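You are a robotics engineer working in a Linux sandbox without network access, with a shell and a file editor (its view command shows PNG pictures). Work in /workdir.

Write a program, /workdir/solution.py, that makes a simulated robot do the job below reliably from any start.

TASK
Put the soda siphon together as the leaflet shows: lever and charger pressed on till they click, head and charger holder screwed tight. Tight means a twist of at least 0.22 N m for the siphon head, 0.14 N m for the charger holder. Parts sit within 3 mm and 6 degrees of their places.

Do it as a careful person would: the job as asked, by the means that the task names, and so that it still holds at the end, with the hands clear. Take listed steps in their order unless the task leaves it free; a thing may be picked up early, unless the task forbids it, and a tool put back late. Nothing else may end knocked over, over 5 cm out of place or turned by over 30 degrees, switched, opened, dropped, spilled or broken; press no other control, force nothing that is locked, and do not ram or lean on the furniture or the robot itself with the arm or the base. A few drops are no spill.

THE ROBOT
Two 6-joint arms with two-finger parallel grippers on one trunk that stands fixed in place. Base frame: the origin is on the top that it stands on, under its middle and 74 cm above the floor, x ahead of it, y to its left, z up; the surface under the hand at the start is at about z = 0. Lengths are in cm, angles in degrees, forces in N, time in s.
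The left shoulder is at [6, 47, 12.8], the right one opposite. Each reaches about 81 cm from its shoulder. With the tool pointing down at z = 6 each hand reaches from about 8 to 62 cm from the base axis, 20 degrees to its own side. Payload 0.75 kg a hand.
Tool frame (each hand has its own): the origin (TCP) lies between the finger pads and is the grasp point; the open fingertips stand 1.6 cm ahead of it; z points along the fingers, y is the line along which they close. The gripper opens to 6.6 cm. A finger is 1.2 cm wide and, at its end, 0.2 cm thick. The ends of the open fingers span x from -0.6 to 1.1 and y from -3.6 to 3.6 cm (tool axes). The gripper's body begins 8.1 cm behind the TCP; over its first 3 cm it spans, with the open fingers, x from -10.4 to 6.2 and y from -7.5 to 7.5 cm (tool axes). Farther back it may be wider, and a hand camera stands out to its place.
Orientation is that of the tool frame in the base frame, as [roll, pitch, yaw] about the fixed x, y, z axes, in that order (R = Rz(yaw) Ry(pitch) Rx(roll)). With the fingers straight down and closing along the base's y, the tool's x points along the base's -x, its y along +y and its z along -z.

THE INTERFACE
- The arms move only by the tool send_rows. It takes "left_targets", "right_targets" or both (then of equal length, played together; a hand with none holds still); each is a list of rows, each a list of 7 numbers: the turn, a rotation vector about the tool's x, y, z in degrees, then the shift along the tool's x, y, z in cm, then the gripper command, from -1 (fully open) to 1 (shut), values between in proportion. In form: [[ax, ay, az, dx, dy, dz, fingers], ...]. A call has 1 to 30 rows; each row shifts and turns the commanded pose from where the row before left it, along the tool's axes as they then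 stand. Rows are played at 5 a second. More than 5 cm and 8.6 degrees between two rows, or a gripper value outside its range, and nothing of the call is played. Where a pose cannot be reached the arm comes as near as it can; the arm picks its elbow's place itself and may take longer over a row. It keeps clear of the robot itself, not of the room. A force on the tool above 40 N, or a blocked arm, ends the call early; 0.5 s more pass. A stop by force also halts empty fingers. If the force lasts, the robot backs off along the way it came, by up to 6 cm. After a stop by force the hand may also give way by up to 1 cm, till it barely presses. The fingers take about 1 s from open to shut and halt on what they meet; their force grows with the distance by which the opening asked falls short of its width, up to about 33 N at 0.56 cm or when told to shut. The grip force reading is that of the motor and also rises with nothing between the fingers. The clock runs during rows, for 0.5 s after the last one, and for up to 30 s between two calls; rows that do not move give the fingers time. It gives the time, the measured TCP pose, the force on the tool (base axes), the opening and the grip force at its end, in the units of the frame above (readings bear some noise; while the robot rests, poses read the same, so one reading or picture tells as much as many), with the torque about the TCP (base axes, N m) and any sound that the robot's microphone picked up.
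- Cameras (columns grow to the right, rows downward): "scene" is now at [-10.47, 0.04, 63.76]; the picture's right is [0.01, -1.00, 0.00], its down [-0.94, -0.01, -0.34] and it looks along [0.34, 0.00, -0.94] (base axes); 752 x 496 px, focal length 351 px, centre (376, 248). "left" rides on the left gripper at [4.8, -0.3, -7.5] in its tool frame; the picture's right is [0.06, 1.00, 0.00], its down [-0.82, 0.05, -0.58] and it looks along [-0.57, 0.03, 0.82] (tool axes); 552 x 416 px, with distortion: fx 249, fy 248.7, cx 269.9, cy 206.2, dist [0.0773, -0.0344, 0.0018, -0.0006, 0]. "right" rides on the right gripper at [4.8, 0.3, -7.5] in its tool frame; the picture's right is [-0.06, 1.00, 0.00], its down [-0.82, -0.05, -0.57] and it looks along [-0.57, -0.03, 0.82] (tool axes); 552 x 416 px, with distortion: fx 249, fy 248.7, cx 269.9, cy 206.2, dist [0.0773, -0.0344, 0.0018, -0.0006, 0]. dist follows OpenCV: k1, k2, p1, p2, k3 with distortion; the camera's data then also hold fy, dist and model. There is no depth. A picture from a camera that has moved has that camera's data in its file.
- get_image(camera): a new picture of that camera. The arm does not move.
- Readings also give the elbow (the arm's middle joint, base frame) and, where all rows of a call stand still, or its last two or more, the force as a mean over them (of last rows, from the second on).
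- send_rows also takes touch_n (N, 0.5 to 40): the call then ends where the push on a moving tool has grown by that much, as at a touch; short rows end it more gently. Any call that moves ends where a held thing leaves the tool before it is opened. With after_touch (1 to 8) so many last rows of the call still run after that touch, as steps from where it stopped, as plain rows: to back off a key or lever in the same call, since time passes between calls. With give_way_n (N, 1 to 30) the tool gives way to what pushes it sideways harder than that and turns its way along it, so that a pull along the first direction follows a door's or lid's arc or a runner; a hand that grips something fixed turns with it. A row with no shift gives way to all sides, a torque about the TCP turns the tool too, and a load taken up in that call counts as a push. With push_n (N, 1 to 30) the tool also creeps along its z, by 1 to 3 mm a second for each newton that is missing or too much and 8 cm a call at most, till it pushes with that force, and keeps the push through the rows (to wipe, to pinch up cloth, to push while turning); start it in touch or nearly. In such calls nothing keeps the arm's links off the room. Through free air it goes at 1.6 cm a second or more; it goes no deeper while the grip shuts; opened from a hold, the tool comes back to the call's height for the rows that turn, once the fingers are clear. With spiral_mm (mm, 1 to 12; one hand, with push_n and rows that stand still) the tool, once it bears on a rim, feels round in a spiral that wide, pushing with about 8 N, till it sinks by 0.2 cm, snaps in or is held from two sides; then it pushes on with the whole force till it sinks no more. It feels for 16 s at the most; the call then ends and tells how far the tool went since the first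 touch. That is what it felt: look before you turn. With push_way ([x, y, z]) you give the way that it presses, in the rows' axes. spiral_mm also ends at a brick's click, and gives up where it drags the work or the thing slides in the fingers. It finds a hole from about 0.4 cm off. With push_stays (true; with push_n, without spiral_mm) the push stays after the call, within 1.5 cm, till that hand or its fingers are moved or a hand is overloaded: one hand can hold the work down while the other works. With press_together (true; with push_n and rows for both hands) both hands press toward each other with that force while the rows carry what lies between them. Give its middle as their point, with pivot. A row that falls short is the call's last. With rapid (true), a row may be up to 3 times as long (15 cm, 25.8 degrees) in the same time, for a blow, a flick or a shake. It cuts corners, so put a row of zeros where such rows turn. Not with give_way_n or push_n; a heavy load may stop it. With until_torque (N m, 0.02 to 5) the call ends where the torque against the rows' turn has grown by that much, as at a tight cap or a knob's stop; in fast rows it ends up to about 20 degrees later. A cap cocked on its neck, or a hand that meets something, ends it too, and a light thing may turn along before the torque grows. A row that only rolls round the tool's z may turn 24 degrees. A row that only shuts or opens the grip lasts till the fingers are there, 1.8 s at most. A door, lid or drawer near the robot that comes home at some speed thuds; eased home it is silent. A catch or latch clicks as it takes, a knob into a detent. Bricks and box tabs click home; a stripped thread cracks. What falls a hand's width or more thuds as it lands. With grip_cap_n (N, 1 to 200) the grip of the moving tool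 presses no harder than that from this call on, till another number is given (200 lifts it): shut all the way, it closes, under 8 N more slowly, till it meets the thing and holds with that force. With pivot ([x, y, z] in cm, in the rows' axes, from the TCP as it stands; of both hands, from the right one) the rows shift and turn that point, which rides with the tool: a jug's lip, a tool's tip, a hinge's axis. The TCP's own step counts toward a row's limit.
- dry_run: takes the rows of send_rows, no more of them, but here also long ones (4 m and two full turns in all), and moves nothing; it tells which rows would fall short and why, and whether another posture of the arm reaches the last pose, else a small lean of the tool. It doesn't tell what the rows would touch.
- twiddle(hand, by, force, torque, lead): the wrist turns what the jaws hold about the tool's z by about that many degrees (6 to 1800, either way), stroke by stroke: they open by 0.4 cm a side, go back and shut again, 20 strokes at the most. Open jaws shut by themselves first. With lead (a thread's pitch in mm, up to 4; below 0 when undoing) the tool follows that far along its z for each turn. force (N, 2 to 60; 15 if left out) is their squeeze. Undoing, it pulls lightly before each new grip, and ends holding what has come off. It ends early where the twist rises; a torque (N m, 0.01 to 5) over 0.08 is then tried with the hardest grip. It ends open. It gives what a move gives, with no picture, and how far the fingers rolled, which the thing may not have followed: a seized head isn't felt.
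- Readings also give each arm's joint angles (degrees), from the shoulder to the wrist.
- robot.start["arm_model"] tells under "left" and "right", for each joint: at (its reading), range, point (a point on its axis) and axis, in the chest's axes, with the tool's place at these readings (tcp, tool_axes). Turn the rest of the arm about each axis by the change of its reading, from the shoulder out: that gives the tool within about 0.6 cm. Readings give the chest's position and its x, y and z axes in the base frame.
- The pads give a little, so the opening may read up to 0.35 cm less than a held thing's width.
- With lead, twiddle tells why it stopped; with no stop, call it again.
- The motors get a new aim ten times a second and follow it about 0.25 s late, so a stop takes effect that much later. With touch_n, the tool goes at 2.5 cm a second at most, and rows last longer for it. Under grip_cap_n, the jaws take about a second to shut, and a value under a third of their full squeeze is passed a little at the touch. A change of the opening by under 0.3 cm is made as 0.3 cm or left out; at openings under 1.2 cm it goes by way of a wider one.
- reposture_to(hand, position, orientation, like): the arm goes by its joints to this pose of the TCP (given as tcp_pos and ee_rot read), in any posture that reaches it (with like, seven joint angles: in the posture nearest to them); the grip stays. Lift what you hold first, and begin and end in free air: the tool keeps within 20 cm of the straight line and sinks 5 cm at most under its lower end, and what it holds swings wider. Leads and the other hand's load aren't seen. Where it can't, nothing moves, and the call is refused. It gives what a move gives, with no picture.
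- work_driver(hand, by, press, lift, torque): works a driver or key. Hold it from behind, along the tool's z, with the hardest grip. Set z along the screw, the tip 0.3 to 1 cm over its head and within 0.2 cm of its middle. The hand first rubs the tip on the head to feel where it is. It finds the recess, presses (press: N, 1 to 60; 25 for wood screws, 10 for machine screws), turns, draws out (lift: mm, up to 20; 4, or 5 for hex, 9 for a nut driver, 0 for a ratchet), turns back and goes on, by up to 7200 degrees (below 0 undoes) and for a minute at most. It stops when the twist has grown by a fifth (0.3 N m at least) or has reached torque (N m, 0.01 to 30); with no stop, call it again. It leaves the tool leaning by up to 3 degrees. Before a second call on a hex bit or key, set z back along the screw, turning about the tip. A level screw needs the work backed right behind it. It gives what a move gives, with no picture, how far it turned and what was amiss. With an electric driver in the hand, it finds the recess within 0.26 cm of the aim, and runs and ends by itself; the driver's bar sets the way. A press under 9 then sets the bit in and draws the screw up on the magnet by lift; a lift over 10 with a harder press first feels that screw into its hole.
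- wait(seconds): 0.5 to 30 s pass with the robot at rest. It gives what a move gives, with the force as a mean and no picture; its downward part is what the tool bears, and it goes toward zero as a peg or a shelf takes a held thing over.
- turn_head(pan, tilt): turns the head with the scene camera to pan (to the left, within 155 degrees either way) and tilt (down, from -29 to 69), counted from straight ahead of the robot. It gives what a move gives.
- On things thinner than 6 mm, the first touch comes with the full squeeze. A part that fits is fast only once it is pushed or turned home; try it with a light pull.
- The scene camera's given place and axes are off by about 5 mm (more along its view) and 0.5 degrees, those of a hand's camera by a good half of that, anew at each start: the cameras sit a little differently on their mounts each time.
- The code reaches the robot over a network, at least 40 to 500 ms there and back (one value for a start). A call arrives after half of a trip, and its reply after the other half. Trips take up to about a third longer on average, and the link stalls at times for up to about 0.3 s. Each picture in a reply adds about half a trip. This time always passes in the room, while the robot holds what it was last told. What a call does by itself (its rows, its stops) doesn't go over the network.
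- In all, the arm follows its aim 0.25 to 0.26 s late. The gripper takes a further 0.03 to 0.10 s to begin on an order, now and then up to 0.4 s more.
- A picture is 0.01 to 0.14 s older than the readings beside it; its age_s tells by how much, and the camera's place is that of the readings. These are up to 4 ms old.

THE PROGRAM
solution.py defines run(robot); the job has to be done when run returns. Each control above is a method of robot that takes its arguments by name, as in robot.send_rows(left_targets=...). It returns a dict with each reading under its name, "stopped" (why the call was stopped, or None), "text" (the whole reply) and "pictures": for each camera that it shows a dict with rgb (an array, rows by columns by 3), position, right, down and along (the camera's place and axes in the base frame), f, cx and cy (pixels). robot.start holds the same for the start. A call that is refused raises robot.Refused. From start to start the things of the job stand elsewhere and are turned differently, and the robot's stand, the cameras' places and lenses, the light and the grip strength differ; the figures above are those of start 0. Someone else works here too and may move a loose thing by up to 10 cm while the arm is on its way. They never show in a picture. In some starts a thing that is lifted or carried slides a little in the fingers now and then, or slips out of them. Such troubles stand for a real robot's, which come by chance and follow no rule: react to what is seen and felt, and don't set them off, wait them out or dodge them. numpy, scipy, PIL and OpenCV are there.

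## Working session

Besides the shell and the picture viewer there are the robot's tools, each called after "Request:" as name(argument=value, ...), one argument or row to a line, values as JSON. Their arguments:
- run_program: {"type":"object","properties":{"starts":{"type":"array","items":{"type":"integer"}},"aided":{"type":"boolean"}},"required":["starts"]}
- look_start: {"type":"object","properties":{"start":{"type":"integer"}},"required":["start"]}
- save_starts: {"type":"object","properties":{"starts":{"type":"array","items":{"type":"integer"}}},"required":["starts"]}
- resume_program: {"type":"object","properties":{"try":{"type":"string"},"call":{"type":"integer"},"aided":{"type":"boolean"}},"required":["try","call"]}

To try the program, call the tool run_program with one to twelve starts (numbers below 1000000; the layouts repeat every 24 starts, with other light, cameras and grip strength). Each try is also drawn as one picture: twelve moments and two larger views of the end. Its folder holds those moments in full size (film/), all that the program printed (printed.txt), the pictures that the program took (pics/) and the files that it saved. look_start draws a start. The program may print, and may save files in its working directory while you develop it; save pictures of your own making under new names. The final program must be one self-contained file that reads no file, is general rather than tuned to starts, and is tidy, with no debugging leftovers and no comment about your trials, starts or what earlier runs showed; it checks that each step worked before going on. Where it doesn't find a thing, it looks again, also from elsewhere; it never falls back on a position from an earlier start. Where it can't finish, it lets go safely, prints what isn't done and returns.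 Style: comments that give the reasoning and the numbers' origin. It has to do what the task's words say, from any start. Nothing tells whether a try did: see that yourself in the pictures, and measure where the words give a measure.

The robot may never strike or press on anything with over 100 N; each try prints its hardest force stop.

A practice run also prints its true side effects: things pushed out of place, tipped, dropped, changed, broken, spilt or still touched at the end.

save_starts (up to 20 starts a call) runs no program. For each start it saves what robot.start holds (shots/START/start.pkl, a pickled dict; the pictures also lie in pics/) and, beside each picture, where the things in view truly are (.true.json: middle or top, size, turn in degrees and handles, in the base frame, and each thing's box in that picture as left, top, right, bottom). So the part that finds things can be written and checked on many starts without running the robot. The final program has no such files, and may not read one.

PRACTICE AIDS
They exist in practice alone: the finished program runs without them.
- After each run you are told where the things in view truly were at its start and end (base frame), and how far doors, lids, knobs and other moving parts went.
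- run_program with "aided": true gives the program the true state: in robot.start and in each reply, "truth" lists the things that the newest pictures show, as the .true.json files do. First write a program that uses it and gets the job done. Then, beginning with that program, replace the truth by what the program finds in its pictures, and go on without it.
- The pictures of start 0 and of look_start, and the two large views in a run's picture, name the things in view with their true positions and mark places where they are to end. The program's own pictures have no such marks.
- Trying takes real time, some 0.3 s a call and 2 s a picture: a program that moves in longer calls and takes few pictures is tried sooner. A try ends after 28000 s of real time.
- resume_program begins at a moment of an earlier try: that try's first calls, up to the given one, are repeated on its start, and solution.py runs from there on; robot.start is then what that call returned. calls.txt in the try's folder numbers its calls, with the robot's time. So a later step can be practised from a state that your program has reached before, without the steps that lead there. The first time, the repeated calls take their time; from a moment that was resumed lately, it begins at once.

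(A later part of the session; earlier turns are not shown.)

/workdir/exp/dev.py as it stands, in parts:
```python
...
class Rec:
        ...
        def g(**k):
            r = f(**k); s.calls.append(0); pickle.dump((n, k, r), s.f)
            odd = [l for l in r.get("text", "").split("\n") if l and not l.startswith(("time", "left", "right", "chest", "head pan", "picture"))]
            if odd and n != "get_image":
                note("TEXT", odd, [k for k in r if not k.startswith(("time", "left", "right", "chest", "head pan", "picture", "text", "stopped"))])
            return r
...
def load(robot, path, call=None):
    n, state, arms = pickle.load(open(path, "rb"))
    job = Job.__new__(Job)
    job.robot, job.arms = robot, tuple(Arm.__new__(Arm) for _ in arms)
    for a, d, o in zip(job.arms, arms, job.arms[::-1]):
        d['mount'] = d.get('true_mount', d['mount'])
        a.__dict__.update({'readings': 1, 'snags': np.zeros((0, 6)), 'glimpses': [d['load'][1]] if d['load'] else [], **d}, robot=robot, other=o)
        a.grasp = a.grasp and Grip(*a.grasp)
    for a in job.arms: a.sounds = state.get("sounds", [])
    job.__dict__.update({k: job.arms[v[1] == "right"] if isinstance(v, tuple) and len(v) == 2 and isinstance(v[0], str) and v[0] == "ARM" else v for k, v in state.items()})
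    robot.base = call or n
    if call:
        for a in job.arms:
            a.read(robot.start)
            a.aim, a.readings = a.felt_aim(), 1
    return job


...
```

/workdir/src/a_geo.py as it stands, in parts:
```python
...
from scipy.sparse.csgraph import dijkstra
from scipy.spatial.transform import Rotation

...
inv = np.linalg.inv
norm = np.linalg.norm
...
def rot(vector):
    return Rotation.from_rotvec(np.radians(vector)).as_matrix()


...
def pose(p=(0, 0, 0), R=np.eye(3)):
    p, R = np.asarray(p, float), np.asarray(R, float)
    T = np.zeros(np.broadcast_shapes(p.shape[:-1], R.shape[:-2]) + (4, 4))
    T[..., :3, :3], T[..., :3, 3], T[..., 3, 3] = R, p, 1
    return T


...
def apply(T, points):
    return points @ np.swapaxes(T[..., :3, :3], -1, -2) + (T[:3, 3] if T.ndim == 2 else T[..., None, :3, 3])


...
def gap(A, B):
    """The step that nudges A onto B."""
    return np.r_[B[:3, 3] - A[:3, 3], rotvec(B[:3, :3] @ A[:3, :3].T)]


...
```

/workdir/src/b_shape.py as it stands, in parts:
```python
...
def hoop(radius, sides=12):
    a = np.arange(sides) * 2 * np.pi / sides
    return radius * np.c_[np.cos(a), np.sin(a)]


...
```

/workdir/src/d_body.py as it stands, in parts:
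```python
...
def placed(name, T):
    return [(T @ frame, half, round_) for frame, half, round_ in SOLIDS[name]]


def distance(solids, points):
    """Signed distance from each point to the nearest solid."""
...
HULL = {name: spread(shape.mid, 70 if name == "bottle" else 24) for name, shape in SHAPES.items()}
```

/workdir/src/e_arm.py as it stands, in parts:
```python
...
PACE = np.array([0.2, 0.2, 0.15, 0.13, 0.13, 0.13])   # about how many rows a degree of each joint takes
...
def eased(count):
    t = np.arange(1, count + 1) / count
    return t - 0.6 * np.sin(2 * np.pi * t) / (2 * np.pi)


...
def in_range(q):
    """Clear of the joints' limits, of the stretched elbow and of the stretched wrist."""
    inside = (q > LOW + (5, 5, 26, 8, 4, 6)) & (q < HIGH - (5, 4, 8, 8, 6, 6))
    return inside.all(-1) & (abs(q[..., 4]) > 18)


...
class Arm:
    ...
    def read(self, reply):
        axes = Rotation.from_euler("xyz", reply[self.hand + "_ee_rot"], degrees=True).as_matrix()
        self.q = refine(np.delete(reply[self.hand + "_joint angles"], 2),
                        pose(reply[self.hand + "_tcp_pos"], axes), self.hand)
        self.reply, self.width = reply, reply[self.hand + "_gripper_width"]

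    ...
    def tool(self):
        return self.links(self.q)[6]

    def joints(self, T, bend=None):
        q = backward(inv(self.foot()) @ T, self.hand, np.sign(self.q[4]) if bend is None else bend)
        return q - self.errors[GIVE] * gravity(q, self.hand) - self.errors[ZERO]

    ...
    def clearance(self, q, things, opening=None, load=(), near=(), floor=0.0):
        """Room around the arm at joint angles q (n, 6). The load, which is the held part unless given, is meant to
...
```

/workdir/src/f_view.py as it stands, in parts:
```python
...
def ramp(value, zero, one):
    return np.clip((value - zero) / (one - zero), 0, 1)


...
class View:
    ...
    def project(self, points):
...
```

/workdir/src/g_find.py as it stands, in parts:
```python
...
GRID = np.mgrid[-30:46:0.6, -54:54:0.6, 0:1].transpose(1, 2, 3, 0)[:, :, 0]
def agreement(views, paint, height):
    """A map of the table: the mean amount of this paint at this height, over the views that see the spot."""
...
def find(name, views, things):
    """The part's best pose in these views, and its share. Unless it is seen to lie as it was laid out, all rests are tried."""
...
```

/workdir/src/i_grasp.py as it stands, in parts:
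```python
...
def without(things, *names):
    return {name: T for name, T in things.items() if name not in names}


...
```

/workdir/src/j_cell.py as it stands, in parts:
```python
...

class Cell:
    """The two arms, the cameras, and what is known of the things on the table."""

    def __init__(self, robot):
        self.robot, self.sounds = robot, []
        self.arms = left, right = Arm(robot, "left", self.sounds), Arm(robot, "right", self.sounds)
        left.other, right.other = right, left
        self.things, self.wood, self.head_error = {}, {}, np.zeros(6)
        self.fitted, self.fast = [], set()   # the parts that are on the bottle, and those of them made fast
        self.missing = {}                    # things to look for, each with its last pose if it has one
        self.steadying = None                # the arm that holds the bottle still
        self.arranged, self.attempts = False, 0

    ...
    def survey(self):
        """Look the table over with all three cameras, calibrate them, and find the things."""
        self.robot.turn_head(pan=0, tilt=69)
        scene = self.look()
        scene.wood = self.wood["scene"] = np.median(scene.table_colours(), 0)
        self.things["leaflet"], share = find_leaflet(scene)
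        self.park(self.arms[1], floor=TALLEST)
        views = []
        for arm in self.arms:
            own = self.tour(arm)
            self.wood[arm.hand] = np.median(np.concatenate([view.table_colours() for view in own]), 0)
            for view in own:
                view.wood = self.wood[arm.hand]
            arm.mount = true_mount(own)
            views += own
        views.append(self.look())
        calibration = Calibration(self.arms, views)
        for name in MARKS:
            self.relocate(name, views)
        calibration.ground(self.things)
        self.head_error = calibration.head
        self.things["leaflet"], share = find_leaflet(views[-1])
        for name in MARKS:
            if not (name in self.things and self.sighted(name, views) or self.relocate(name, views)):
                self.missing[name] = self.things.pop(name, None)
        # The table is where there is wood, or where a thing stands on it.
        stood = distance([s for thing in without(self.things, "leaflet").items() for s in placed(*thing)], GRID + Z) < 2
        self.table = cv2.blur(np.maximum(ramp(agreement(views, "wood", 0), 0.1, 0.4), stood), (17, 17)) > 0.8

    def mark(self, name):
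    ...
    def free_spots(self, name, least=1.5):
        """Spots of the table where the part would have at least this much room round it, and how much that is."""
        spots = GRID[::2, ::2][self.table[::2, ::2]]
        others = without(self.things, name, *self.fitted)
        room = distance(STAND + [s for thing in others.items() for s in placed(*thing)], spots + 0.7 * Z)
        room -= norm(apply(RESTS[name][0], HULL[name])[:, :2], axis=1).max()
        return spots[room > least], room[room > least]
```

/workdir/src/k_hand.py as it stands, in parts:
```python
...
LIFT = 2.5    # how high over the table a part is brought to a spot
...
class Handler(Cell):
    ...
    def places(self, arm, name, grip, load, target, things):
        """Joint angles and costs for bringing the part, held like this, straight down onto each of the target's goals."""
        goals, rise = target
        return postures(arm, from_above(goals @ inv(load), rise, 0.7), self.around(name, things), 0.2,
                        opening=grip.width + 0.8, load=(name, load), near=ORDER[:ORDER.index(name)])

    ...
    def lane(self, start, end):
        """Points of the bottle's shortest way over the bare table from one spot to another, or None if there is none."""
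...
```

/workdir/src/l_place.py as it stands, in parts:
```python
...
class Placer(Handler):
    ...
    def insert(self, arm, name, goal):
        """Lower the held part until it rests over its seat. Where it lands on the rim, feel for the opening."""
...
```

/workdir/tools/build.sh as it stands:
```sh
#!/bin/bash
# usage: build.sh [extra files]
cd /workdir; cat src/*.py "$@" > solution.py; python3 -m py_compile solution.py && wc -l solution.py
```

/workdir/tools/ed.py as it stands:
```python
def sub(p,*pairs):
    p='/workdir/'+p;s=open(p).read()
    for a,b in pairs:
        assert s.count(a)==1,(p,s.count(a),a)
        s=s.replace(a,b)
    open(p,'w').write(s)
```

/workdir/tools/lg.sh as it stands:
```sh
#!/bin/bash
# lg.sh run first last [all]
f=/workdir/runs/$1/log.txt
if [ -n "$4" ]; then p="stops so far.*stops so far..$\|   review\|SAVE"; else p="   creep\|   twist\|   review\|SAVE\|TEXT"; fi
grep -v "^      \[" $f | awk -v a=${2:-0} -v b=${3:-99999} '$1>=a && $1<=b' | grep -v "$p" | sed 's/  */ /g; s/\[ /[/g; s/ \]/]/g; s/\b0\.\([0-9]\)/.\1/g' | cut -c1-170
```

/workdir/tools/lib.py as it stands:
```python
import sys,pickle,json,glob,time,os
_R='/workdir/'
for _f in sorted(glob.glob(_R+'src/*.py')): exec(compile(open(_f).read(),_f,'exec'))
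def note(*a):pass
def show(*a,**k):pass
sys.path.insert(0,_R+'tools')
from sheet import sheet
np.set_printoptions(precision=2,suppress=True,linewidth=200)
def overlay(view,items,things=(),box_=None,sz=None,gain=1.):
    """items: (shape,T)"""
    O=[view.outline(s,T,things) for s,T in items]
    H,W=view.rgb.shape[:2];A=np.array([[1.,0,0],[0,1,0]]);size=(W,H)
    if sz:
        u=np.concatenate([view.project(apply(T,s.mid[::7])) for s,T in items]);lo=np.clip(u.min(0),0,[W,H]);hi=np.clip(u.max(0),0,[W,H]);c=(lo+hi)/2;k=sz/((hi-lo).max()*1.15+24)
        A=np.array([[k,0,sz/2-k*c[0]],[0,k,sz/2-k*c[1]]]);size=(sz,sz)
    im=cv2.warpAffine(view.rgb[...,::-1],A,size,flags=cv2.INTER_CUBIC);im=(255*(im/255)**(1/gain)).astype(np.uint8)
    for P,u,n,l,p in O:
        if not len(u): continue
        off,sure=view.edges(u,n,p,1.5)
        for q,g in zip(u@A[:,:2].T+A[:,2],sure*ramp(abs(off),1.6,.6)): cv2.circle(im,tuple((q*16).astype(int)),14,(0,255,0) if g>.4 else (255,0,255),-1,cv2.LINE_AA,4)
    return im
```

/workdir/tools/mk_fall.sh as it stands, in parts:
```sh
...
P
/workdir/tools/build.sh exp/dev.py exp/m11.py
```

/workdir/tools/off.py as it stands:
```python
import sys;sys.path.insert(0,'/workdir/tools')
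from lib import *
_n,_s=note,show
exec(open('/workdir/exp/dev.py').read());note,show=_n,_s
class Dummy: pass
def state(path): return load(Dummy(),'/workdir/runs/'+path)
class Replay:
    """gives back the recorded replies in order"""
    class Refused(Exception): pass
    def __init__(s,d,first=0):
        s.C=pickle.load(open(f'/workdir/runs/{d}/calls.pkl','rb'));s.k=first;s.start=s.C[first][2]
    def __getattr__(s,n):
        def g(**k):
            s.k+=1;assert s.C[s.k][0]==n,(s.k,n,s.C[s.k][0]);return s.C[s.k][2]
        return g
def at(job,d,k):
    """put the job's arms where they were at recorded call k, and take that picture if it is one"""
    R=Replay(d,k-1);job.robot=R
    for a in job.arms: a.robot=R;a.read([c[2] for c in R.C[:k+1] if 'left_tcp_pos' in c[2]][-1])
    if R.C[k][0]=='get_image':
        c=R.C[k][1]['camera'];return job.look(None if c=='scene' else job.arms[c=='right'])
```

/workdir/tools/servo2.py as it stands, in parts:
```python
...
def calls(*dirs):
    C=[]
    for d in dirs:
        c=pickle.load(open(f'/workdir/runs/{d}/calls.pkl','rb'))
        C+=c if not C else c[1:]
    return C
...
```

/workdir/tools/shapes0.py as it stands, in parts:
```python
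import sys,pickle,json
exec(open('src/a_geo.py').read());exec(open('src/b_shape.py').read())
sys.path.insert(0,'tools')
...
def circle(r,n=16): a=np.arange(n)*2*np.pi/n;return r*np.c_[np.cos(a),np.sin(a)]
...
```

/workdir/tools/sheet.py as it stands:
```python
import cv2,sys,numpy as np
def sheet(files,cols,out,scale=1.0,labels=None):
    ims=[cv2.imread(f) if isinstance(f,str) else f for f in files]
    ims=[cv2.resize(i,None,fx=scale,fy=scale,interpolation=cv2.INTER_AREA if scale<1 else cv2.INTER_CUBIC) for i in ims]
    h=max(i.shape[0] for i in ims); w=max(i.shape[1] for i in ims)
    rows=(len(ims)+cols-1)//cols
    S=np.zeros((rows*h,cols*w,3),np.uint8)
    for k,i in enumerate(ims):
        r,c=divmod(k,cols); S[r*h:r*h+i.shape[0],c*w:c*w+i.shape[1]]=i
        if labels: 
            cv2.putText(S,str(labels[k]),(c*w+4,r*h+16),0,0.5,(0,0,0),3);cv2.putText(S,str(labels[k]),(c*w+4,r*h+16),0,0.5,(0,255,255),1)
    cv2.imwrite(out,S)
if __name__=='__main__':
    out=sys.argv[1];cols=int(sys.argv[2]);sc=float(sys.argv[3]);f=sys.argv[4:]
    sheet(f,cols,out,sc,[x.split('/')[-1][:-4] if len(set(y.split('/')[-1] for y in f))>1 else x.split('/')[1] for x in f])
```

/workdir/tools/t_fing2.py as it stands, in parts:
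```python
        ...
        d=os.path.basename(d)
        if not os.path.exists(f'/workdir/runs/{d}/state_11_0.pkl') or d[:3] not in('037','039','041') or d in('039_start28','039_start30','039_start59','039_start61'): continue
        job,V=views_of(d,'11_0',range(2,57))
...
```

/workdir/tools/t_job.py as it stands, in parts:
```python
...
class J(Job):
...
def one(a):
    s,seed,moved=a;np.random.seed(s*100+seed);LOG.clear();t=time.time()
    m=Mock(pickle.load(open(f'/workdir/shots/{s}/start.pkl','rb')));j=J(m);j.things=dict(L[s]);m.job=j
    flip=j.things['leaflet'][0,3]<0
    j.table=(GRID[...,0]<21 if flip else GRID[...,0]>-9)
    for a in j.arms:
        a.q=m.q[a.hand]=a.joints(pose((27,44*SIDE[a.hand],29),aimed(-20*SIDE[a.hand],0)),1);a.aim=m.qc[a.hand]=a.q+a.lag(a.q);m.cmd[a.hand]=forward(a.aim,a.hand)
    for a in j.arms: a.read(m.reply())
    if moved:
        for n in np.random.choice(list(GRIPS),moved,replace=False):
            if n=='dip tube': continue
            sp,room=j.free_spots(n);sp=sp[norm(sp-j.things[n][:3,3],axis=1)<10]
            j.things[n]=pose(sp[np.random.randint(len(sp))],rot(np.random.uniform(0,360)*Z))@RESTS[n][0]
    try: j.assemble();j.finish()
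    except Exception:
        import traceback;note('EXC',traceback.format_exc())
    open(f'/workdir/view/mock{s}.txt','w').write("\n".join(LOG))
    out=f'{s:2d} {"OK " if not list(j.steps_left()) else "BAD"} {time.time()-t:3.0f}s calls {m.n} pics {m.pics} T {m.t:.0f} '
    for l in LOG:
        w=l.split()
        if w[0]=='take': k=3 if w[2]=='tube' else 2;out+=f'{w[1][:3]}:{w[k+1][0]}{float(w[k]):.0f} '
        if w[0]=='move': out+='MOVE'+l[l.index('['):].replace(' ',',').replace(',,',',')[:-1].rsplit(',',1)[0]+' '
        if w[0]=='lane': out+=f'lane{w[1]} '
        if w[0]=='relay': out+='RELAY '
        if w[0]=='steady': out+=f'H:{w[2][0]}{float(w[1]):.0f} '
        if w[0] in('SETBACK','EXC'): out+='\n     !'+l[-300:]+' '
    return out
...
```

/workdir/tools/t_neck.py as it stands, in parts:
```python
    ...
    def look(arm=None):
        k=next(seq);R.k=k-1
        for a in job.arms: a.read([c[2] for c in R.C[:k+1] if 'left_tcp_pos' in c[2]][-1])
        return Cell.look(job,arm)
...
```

View /workdir/runs/048_start130/film.png

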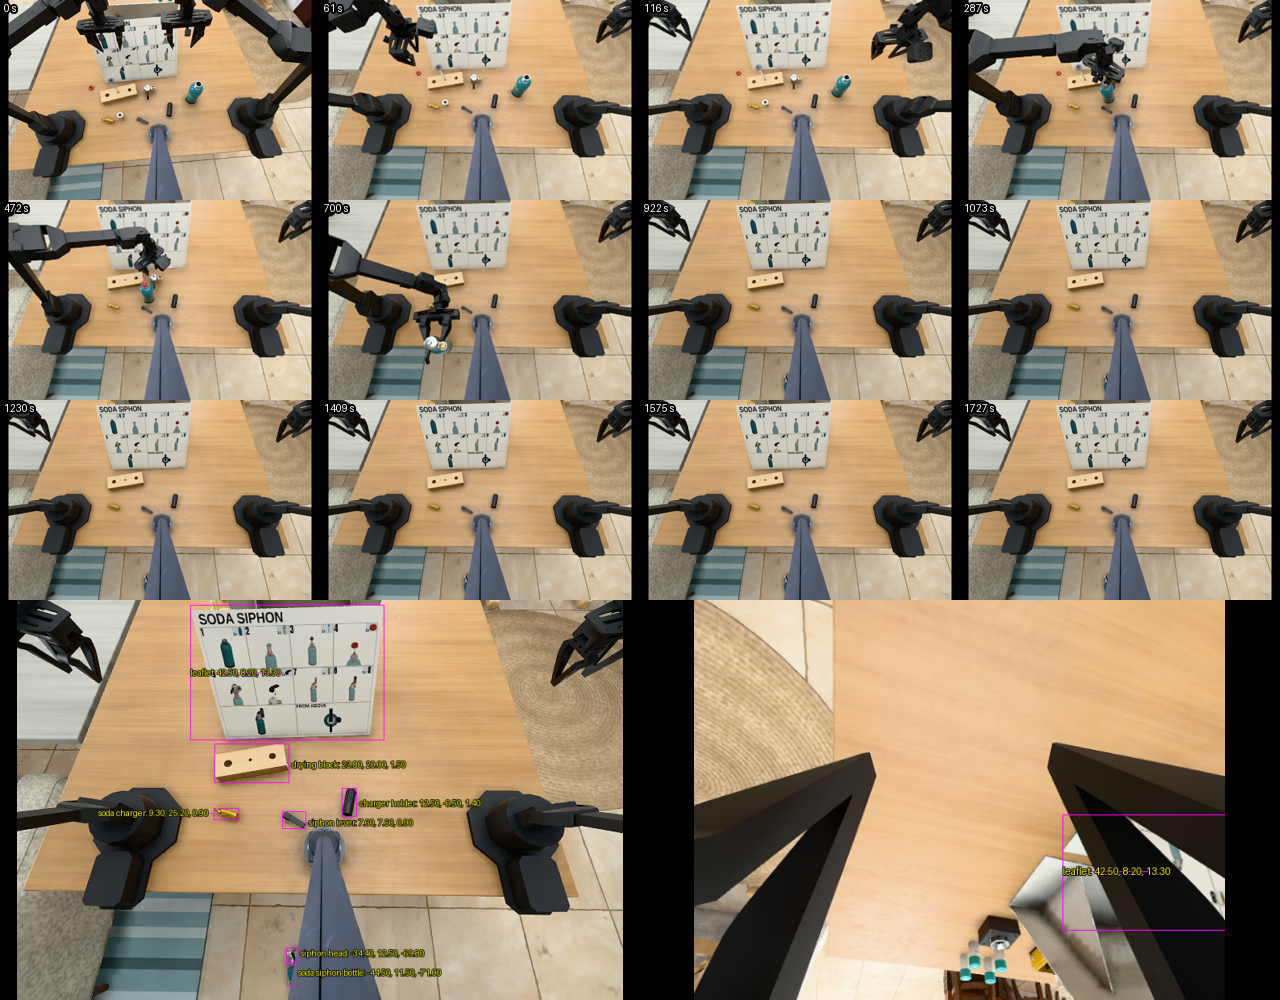

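```bash
cd /workdir && tools/lg.sh 048_start130 275 303 all | cut -c1-130; python3 - <<'E'
import pickle,numpy as np
np.set_printoptions(precision=2,suppress=True,linewidth=200)
C=pickle.load(open('/workdir/runs/048_start130/calls.pkl','rb'))
import cv2
ims=[]
for k in range(294,305):
    n,a,r=C[k-206]
    if n=='get_image':
        ims.append(list(r['pictures'].values())[0]['rgb'][:416,:552,::-1]);print(k,'pic');continue
    print(k,len(a.get('left_targets',[])),r['time'],r['left_tcp_pos'],r['left_ee_rot'],r['left_gripper_width'],r['left_force'],r.get('heard'),r['stopped'])
ims.append(list(C[273-206][2]['pictures'].values())[0]['rgb'][...,::-1])
cv2.imwrite('/workdir/view/p.png',np.hstack(ims))
E
```

```text
277 creep [.02 -.04 -1.89] .00 [-.18 .16 -.19] .77
278 creep [.01 -.03 -1.55] .00 [-.4 .12 -.26] -1.43
279 creep [0. -.04 -1.32] .00 [-.43 .12 -.29] -.89
280 creep [-.03 -.05 -.92] .00 [-.67 0. -.26] -1.09
281 creep [-.03 -.06 -.75] .00 [-.72 -.05 -.2] -1.55
282 creep [-.04 -.04 -.6] .02 [-.48 -.1 -.29] -.13
283 creep [-.04 -.03 -.57] .16 [-.09 -.35 -.35] 3.63
284 creep [-.01 -.02 -.43] .19 [.02 -.42 -.37] 4.91
285 creep [-.03 -0. -.36] .28 [.39 -.78 -.49] 8.21
285 lowered head [0. 0.] 1.08 [.03 -0.] [-.39 .78 .49]
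288 creep [.05 .09 -1.84] .00 [-.2 -.13 .13] -1.15
289 creep [-.01 .1 -1.62] .00 [.05 -.06 .06] -1.34
290 creep [0. .1 -1.53] .08 [.53 -.05 -.12] -1.38
291 creep [.01 -.01 -1.3] .02 [.57 0. -.12] .49
292 creep [0. -.01 -.98] .00 [.46 -.04 -.19] -1.33
293 creep [.03 -.04 -.78] .00 [.48 -.08 -.19] -1.18
294 creep [.02 -.05 -.55] .00 [.41 -.07 -.21] -1.19
295 creep [.04 -.09 -.35] .00 [.48 -.1 -.11] .87
296 creep [-.01 -.01 -.24] .06 [.74 -.47 -.47] 4.37
297 creep [-.04 -.02 -.22] .19 [1.15 -.73 -.46] 7.66
297 lowered head [-.12 -.03] .94 [-.08 -.02] [-1.15 .73 .46]
298 in hand head .42 .46 .48 [0. -.01 .02 -.05 -.1 .18] [-.04 -.04 .31 .34 1.48 .22]
300 TEXT ['heard: thud, thud'] ['heard']
302 seated head .03 [0. 0. .55 .02 -.03 -0.]
302 SETBACK the head is not seen on its seat
294 3 734.0 [-9.14, 17.33, 16.57] [-15.0, -73.7, 19.4] 3.91 [0.1, -1.4, 4.2] None None
295 3 735.5 [-9.17, 17.36, 16.37] [-15.1, -73.6, 19.4] 3.91 [-1.3, 1.9, 5.0] None None
296 3 737.0 [-9.11, 17.29, 16.25] [-15.6, -73.2, 20.2] 3.91 [-2.2, 6.0, 8.2] None None
297 3 738.5 [-9.08, 17.3, 16.23] [-16.4, -72.8, 21.0] 3.91 [-3.1, 5.2, 13.1] None None
298 pic
299 1 740.2 [-9.07, 17.29, 16.23] [-16.3, -72.8, 20.8] 3.91 [-1.4, 3.0, -0.9] None None
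300 4 742.1 [-9.07, 17.3, 16.23] [-16.1, -72.9, 20.6] 5.02 [-1.3, 3.3, -0.6] thud, thud None
301 4 743.8 [-8.16, 17.29, 15.92] [-14.5, -72.8, 18.9] 5.02 [-3.0, 7.7, 4.4] None None
302 pic
303 4 746.1 [-8.14, 17.21, 15.93] [-14.7, -72.7, 19.2] 5.02 [0.8, 1.7, 0.1] None None
304 4 747.8 [-8.15, 17.2, 15.93] [-14.7, -72.7, 19.2] 5.02 [-0.3, 1.4, -0.3] None None
```

View /workdir/view/p.png

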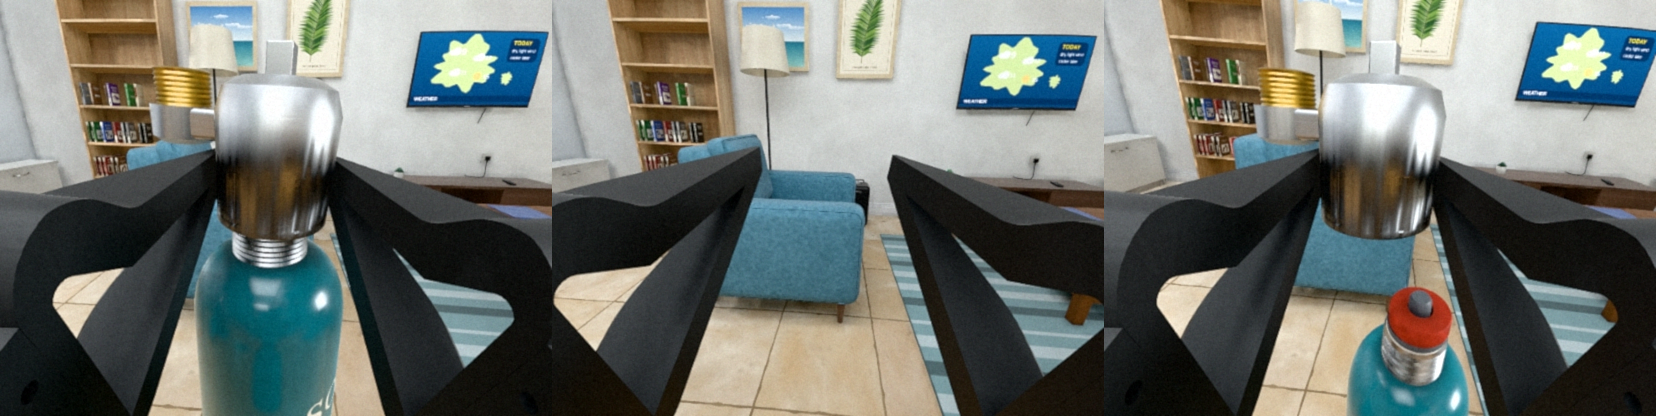

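```bash
cd /workdir && cat > tools/t_table.py <<'E'
import sys;sys.path.insert(0,'/workdir/tools')
from off import *
from scipy.spatial import ConvexHull
ims=[]
for d in sys.argv[1:]:
    st=sorted(glob.glob(f'/workdir/runs/{d}/state_11_0.pkl'))[0];job=load(Dummy(),st)
    R=Replay(d);k=[i for i,c in enumerate(R.C) if c[0]=='get_image' and c[1]['camera']=='scene'][1];v=at(job,d,k)
    im=v.rgb[...,::-1].copy()
    edge=job.table&~cv2.erode(job.table.astype(np.uint8),np.ones((3,3))).astype(bool)
    for u in v.project(GRID[edge]): cv2.circle(im,tuple(u.astype(int)),1,(0,0,255),-1)
    P=[apply(T,HULL[n]) for n,T in job.things.items()];P=np.concatenate([p[p[:,2]<3,:2] for p in P]+[hoop(10.4,24)+(6,y) for y in(47,-47)]+[hoop(5,24)])
    H=P[ConvexHull(P).vertices];cv2.polylines(im,[v.project(np.c_[H,0*H[:,0]]).astype(np.int32)],True,(255,0,0),1)
    for x in range(-20,41,10): u=v.project(np.array([[x,-25.,0]]))[0].astype(int);cv2.putText(im,str(x),tuple(u),0,.4,(0,0,0),1);cv2.circle(im,tuple(u),2,(0,0,0),-1)
    ims.append(im[60:,110:640])
while len(ims)%3: ims.append(0*ims[0])
cv2.imwrite('/workdir/view/p.png',np.vstack([np.hstack(ims[i:i+3]) for i in range(0,len(ims),3)]))
E
python3 - <<'E'
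import pickle
L=pickle.load(open('/workdir/view/layouts.pkl','rb'))
print([(s,int(L[s]['leaflet'][0,3])) for s in range(24)])
E
python3 tools/t_table.py 043_start130 043_start131 043_start132 043_start133 043_start134 043_start135
```

```text
[(0, 29), (1, 33), (2, 34), (3, 32), (4, 32), (5, 28), (6, 31), (7, 32), (8, 33), (9, -9), (10, 32), (11, 32), (12, 32), (13, 33), (14, 35), (15, -8), (16, 34), (17, 32), (18, 18), (19, 21), (20, 29), (21, 33), (22, 31), (23, 34)]
```

View /workdir/view/p.png

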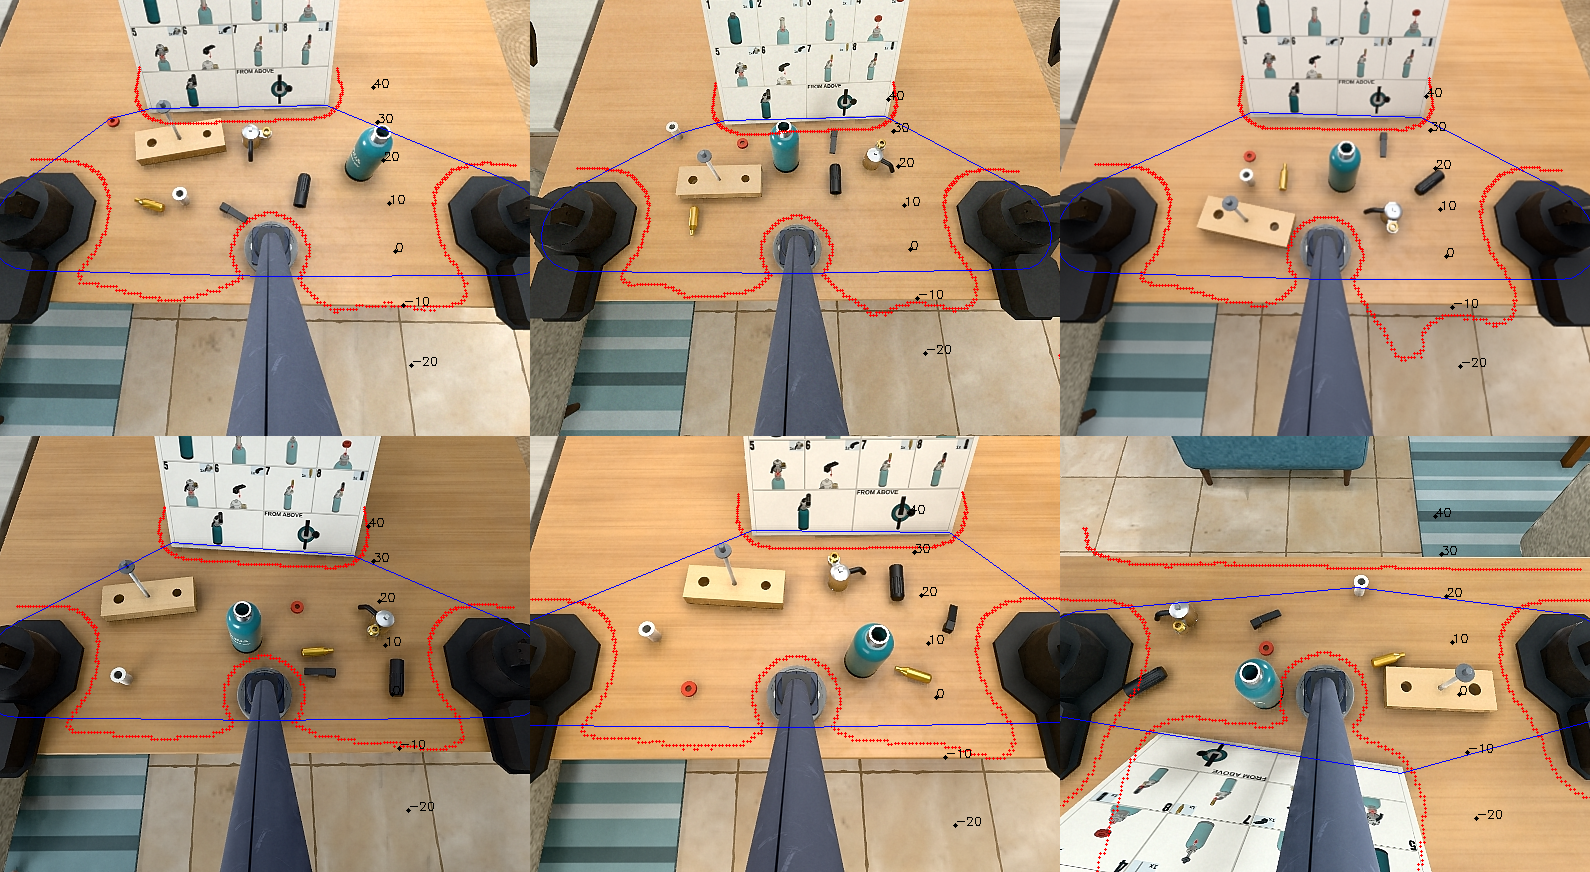

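```bash
cd /workdir && python3 - <<'E'
import sys;sys.path.insert(0,'tools')
from ed import sub
sub('src/a_geo.py',('from scipy.spatial.transform','from scipy.spatial import ConvexHull\nfrom scipy.spatial.transform'))
sub('src/j_cell.py',
('''        # The table is where there is wood, or where a thing stands on it.
        stood = distance([s for thing in without(self.things, "leaflet").items() for s in placed(*thing)], GRID + Z) < 2
        self.table = cv2.blur(np.maximum(ramp(agreement(views, "wood", 0), 0.1, 0.4), stood), (17, 17)) > 0.8
''','''        self.table = table_under(self.things)
'''),
('''

class Cell:''','''

def table_under(things):
    """Spots that are surely on the table: well inside the hull of all that stands on it, the robot included. Colour
    would not tell, as a floor may look like wood."""
    feet = np.concatenate([apply(T, HULL[name]) for name, T in things.items()])
    sides = ConvexHull(np.r_[feet[feet[:, 2] < 3, :2], hoop(10.4) + (6, 47), hoop(10.4) + (6, -47), hoop(5)]).equations
    spots = GRID[::2, ::2].reshape(-1, 3)
    return spots[(spots[:, :2] @ sides[:, :2].T + sides[:, 2]).max(1) < -2]


class Cell:'''),
('''        spots = GRID[::2, ::2][self.table[::2, ::2]]
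        others = without(self.things, name, *self.fitted)
''','''        spots, others = self.table, without(self.things, name, *self.fitted)
'''),
('''        self.things, self.wood, self.head_error = {}, {}, np.zeros(6)
''','''        self.things, self.table, self.wood, self.head_error = {}, None, {}, np.zeros(6)
'''))
sub('exp/dev.py',('    robot.base = call or n\n','    if job.table.dtype == bool: job.table = table_under(pickle.load(open(os.path.dirname(path) + "/state_11_0.pkl", "rb"))[1]["things"])\n    robot.base = call or n\n'))
sub('tools/t_job.py',("    j.table=(GRID[...,0]<21 if flip else GRID[...,0]>-9)\n","    j.table=table_under(j.things)\n"))
E
cat > tools/t_lane.py <<'E'
import sys;sys.path.insert(0,'/workdir/tools')
import t_job,lib
from t_job import *
old=J.carry
def carry(self,arm,target):
    name,load=arm.load
    if name=='bottle':
        goals=target[0];starts,costs=self.places(arm,name,arm.grasp,load,target,self.things);now=arm.tool@load
        order=np.argsort(costs+.03*norm((starts-arm.q)*PACE,axis=1))[:np.isfinite(costs).sum()]
        print('from',now[:3,3],'to',goals[0,:3,3],arm.hand,len(order),arm.q)
        for k in order[:4]:
            way,step=self.lane(now[:3,3],goals[k,:3,3]),gap(now,pose(LIFT*Z)@goals[k])
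            if way is None: print('no lane');break
            t=eased(len(way))[:,None];q=arm.joints(pose(way+(now[2,3]+t*step[2])*Z,rot(t*step[3:])@now[:3,:3])@inv(load))
            print(step[5].round(),in_range(q).astype(int),abs(np.diff(np.r_[[arm.q],q],axis=0)).max().round(),arm.clearance(np.nan_to_num(q),self.things,near=['table']).round(1))
        if k is not None and way is not None: print(way[::3,:2].round().tolist())
        raise SystemExit
    return old(self,arm,target)
J.carry=carry
for s in sys.argv[1:]:
    try: one((int(s),0,0))
    except SystemExit: pass
E
export OMP_NUM_THREADS=1 OPENBLAS_NUM_THREADS=1; python3 tools/t_lane.py 4 15 & python3 tools/t_lane.py 19 > view/l19.txt; wait; cat view/l19.txt
```

```text
from [ 17.84 -23.02   2.5 ] to [16.8  7.2  0. ] right 14 [ 64.7  -23.46 133.38  -1.59  55.14   5.39]
no lane
from [ 1.   10.7   2.52] to [13.2 -4.8  0. ] left 22 [ 97.56   4.41 103.31  -0.    72.26  37.56]
no lane
from [27.87 30.79  2.5 ] to [ 15.6 -12.    0. ] left 8 [ 28.04 -25.36 136.5   15.28  50.52 -39.48]
no lane
```

```bash
cd /workdir && sed -n 1,16p tools/t_neck.py; cat > tools/t_headfind.py <<'E'
import sys;sys.path.insert(0,'/workdir/tools')
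from off import *
import lib
def one(d):
    job=load(Dummy(),f'/workdir/runs/{d}/state_11_0.pkl');R=Replay(d);n=pickle.load(open(f'/workdir/runs/{d}/state_11_0.pkl','rb'))[0]
    ks=[i for i,c in enumerate(R.C[:n]) if c[0]=='get_image']
    V=[]
    for k in ks:
        Rk=R;job.robot=Rk;Rk.k=k-1
        for a in job.arms: a.read([c[2] for c in R.C[:k+1] if 'left_tcp_pos' in c[2]][-1])
        c=R.C[k][1]['camera'];V.append(job.look(None if c=='scene' else job.arms[c=='right']))
    th={n:job.things[n] for n in('leaflet','bottle','block','dip tube')}
    T,s=find('head',V[1:],th);g=gap(job.things['head'],T)
    return f'{d} {s:.2f} {norm(g[:3]):.2f} {norm(g[3:]):.1f}'
if __name__=='__main__':
    from multiprocessing import Pool
    print('; '.join(Pool(2).map(one,[os.path.basename(d) for d in sorted(glob.glob('/workdir/runs/04[1236]_*'))],1)))
E
export OMP_NUM_THREADS=1 OPENBLAS_NUM_THREADS=1; time python3 tools/t_headfind.py; tools/build.sh exp/dev.py
```

```text
import sys;sys.path.insert(0,'/workdir/tools')
from off import *
def resurvey(d):
    """the survey anew from the recorded pictures"""
    R=Replay(d);job=Job(R);old=state(f'{d}/state_11_0.pkl')
    Arm.travel=lambda *a,**k:None
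    pics=[k for k in range(1,60) if R.C[k][0]=='get_image'];seq=iter(pics)
    def look(arm=None):
        k=next(seq);R.k=k-1
        for a in job.arms: a.read([c[2] for c in R.C[:k+1] if 'left_tcp_pos' in c[2]][-1])
        return Cell.look(job,arm)
    def tour(arm): return [look(arm) for k in pics if R.C[k][1]['camera']==arm.hand and k<pics[[R.C[j][1]['camera'] for j in pics].index('scene',1)]]
    job.look,job.tour=look,tour;R.turn_head=lambda **k:None
    job.survey();del job.look,job.tour
    return job,old,R
if __name__=='__main__':
041_start16 0.66 0.11 0.3; 041_start17 0.78 0.28 0.3; 041_start19 0.73 0.20 0.0; 041_start20 0.59 0.18 0.6; 041_start22 0.84 0.13 0.1; 041_start23 0.78 0.06 0.3; 041_start42 0.89 0.05 0.0; 041_start45 0.70 0.15 0.1; 041_start59 0.87 0.13 0.1; 041_start61 0.80 0.11 0.3; 042_start120 0.68 0.07 0.1; 042_start121 0.81 0.08 0.1; 042_start122 0.76 0.26 0.3; 042_start123 0.83 0.17 0.2; 042_start124 0.67 0.20 0.3; 042_start125 0.78 0.10 0.0; 042_start126 0.69 0.07 0.2; 042_start127 0.63 0.15 0.6; 042_start128 0.76 0.08 0.1; 042_start129 0.64 0.16 0.4; 043_start130 0.64 0.30 0.5; 043_start131 0.68 0.05 0.0; 043_start132 0.79 0.06 0.1; 043_start133 0.73 0.17 0.2; 043_start134 0.81 0.15 0.2; 043_start135 0.78 0.13 0.1; 043_start136 0.63 0.14 0.1; 043_start137 0.79 0.12 0.0; 043_start138 0.76 0.14 0.4; 043_start139 0.88 0.07 0.1; 046_start140 0.75 0.01 0.0; 046_start141 0.87 0.00 0.0; 046_start142 0.78 0.00 0.0; 046_start143 0.86 0.01 0.0; 046_start155 0.90 0.00 0.0; 046_start157 0.67 0.01 0.0; 046_start161 0.84 0.00 0.0; 046_start162 0.89 0.00 0.0
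2369 solution.py
real	1m7.677s
user	2m2.486s
sys	0m4.366s
```

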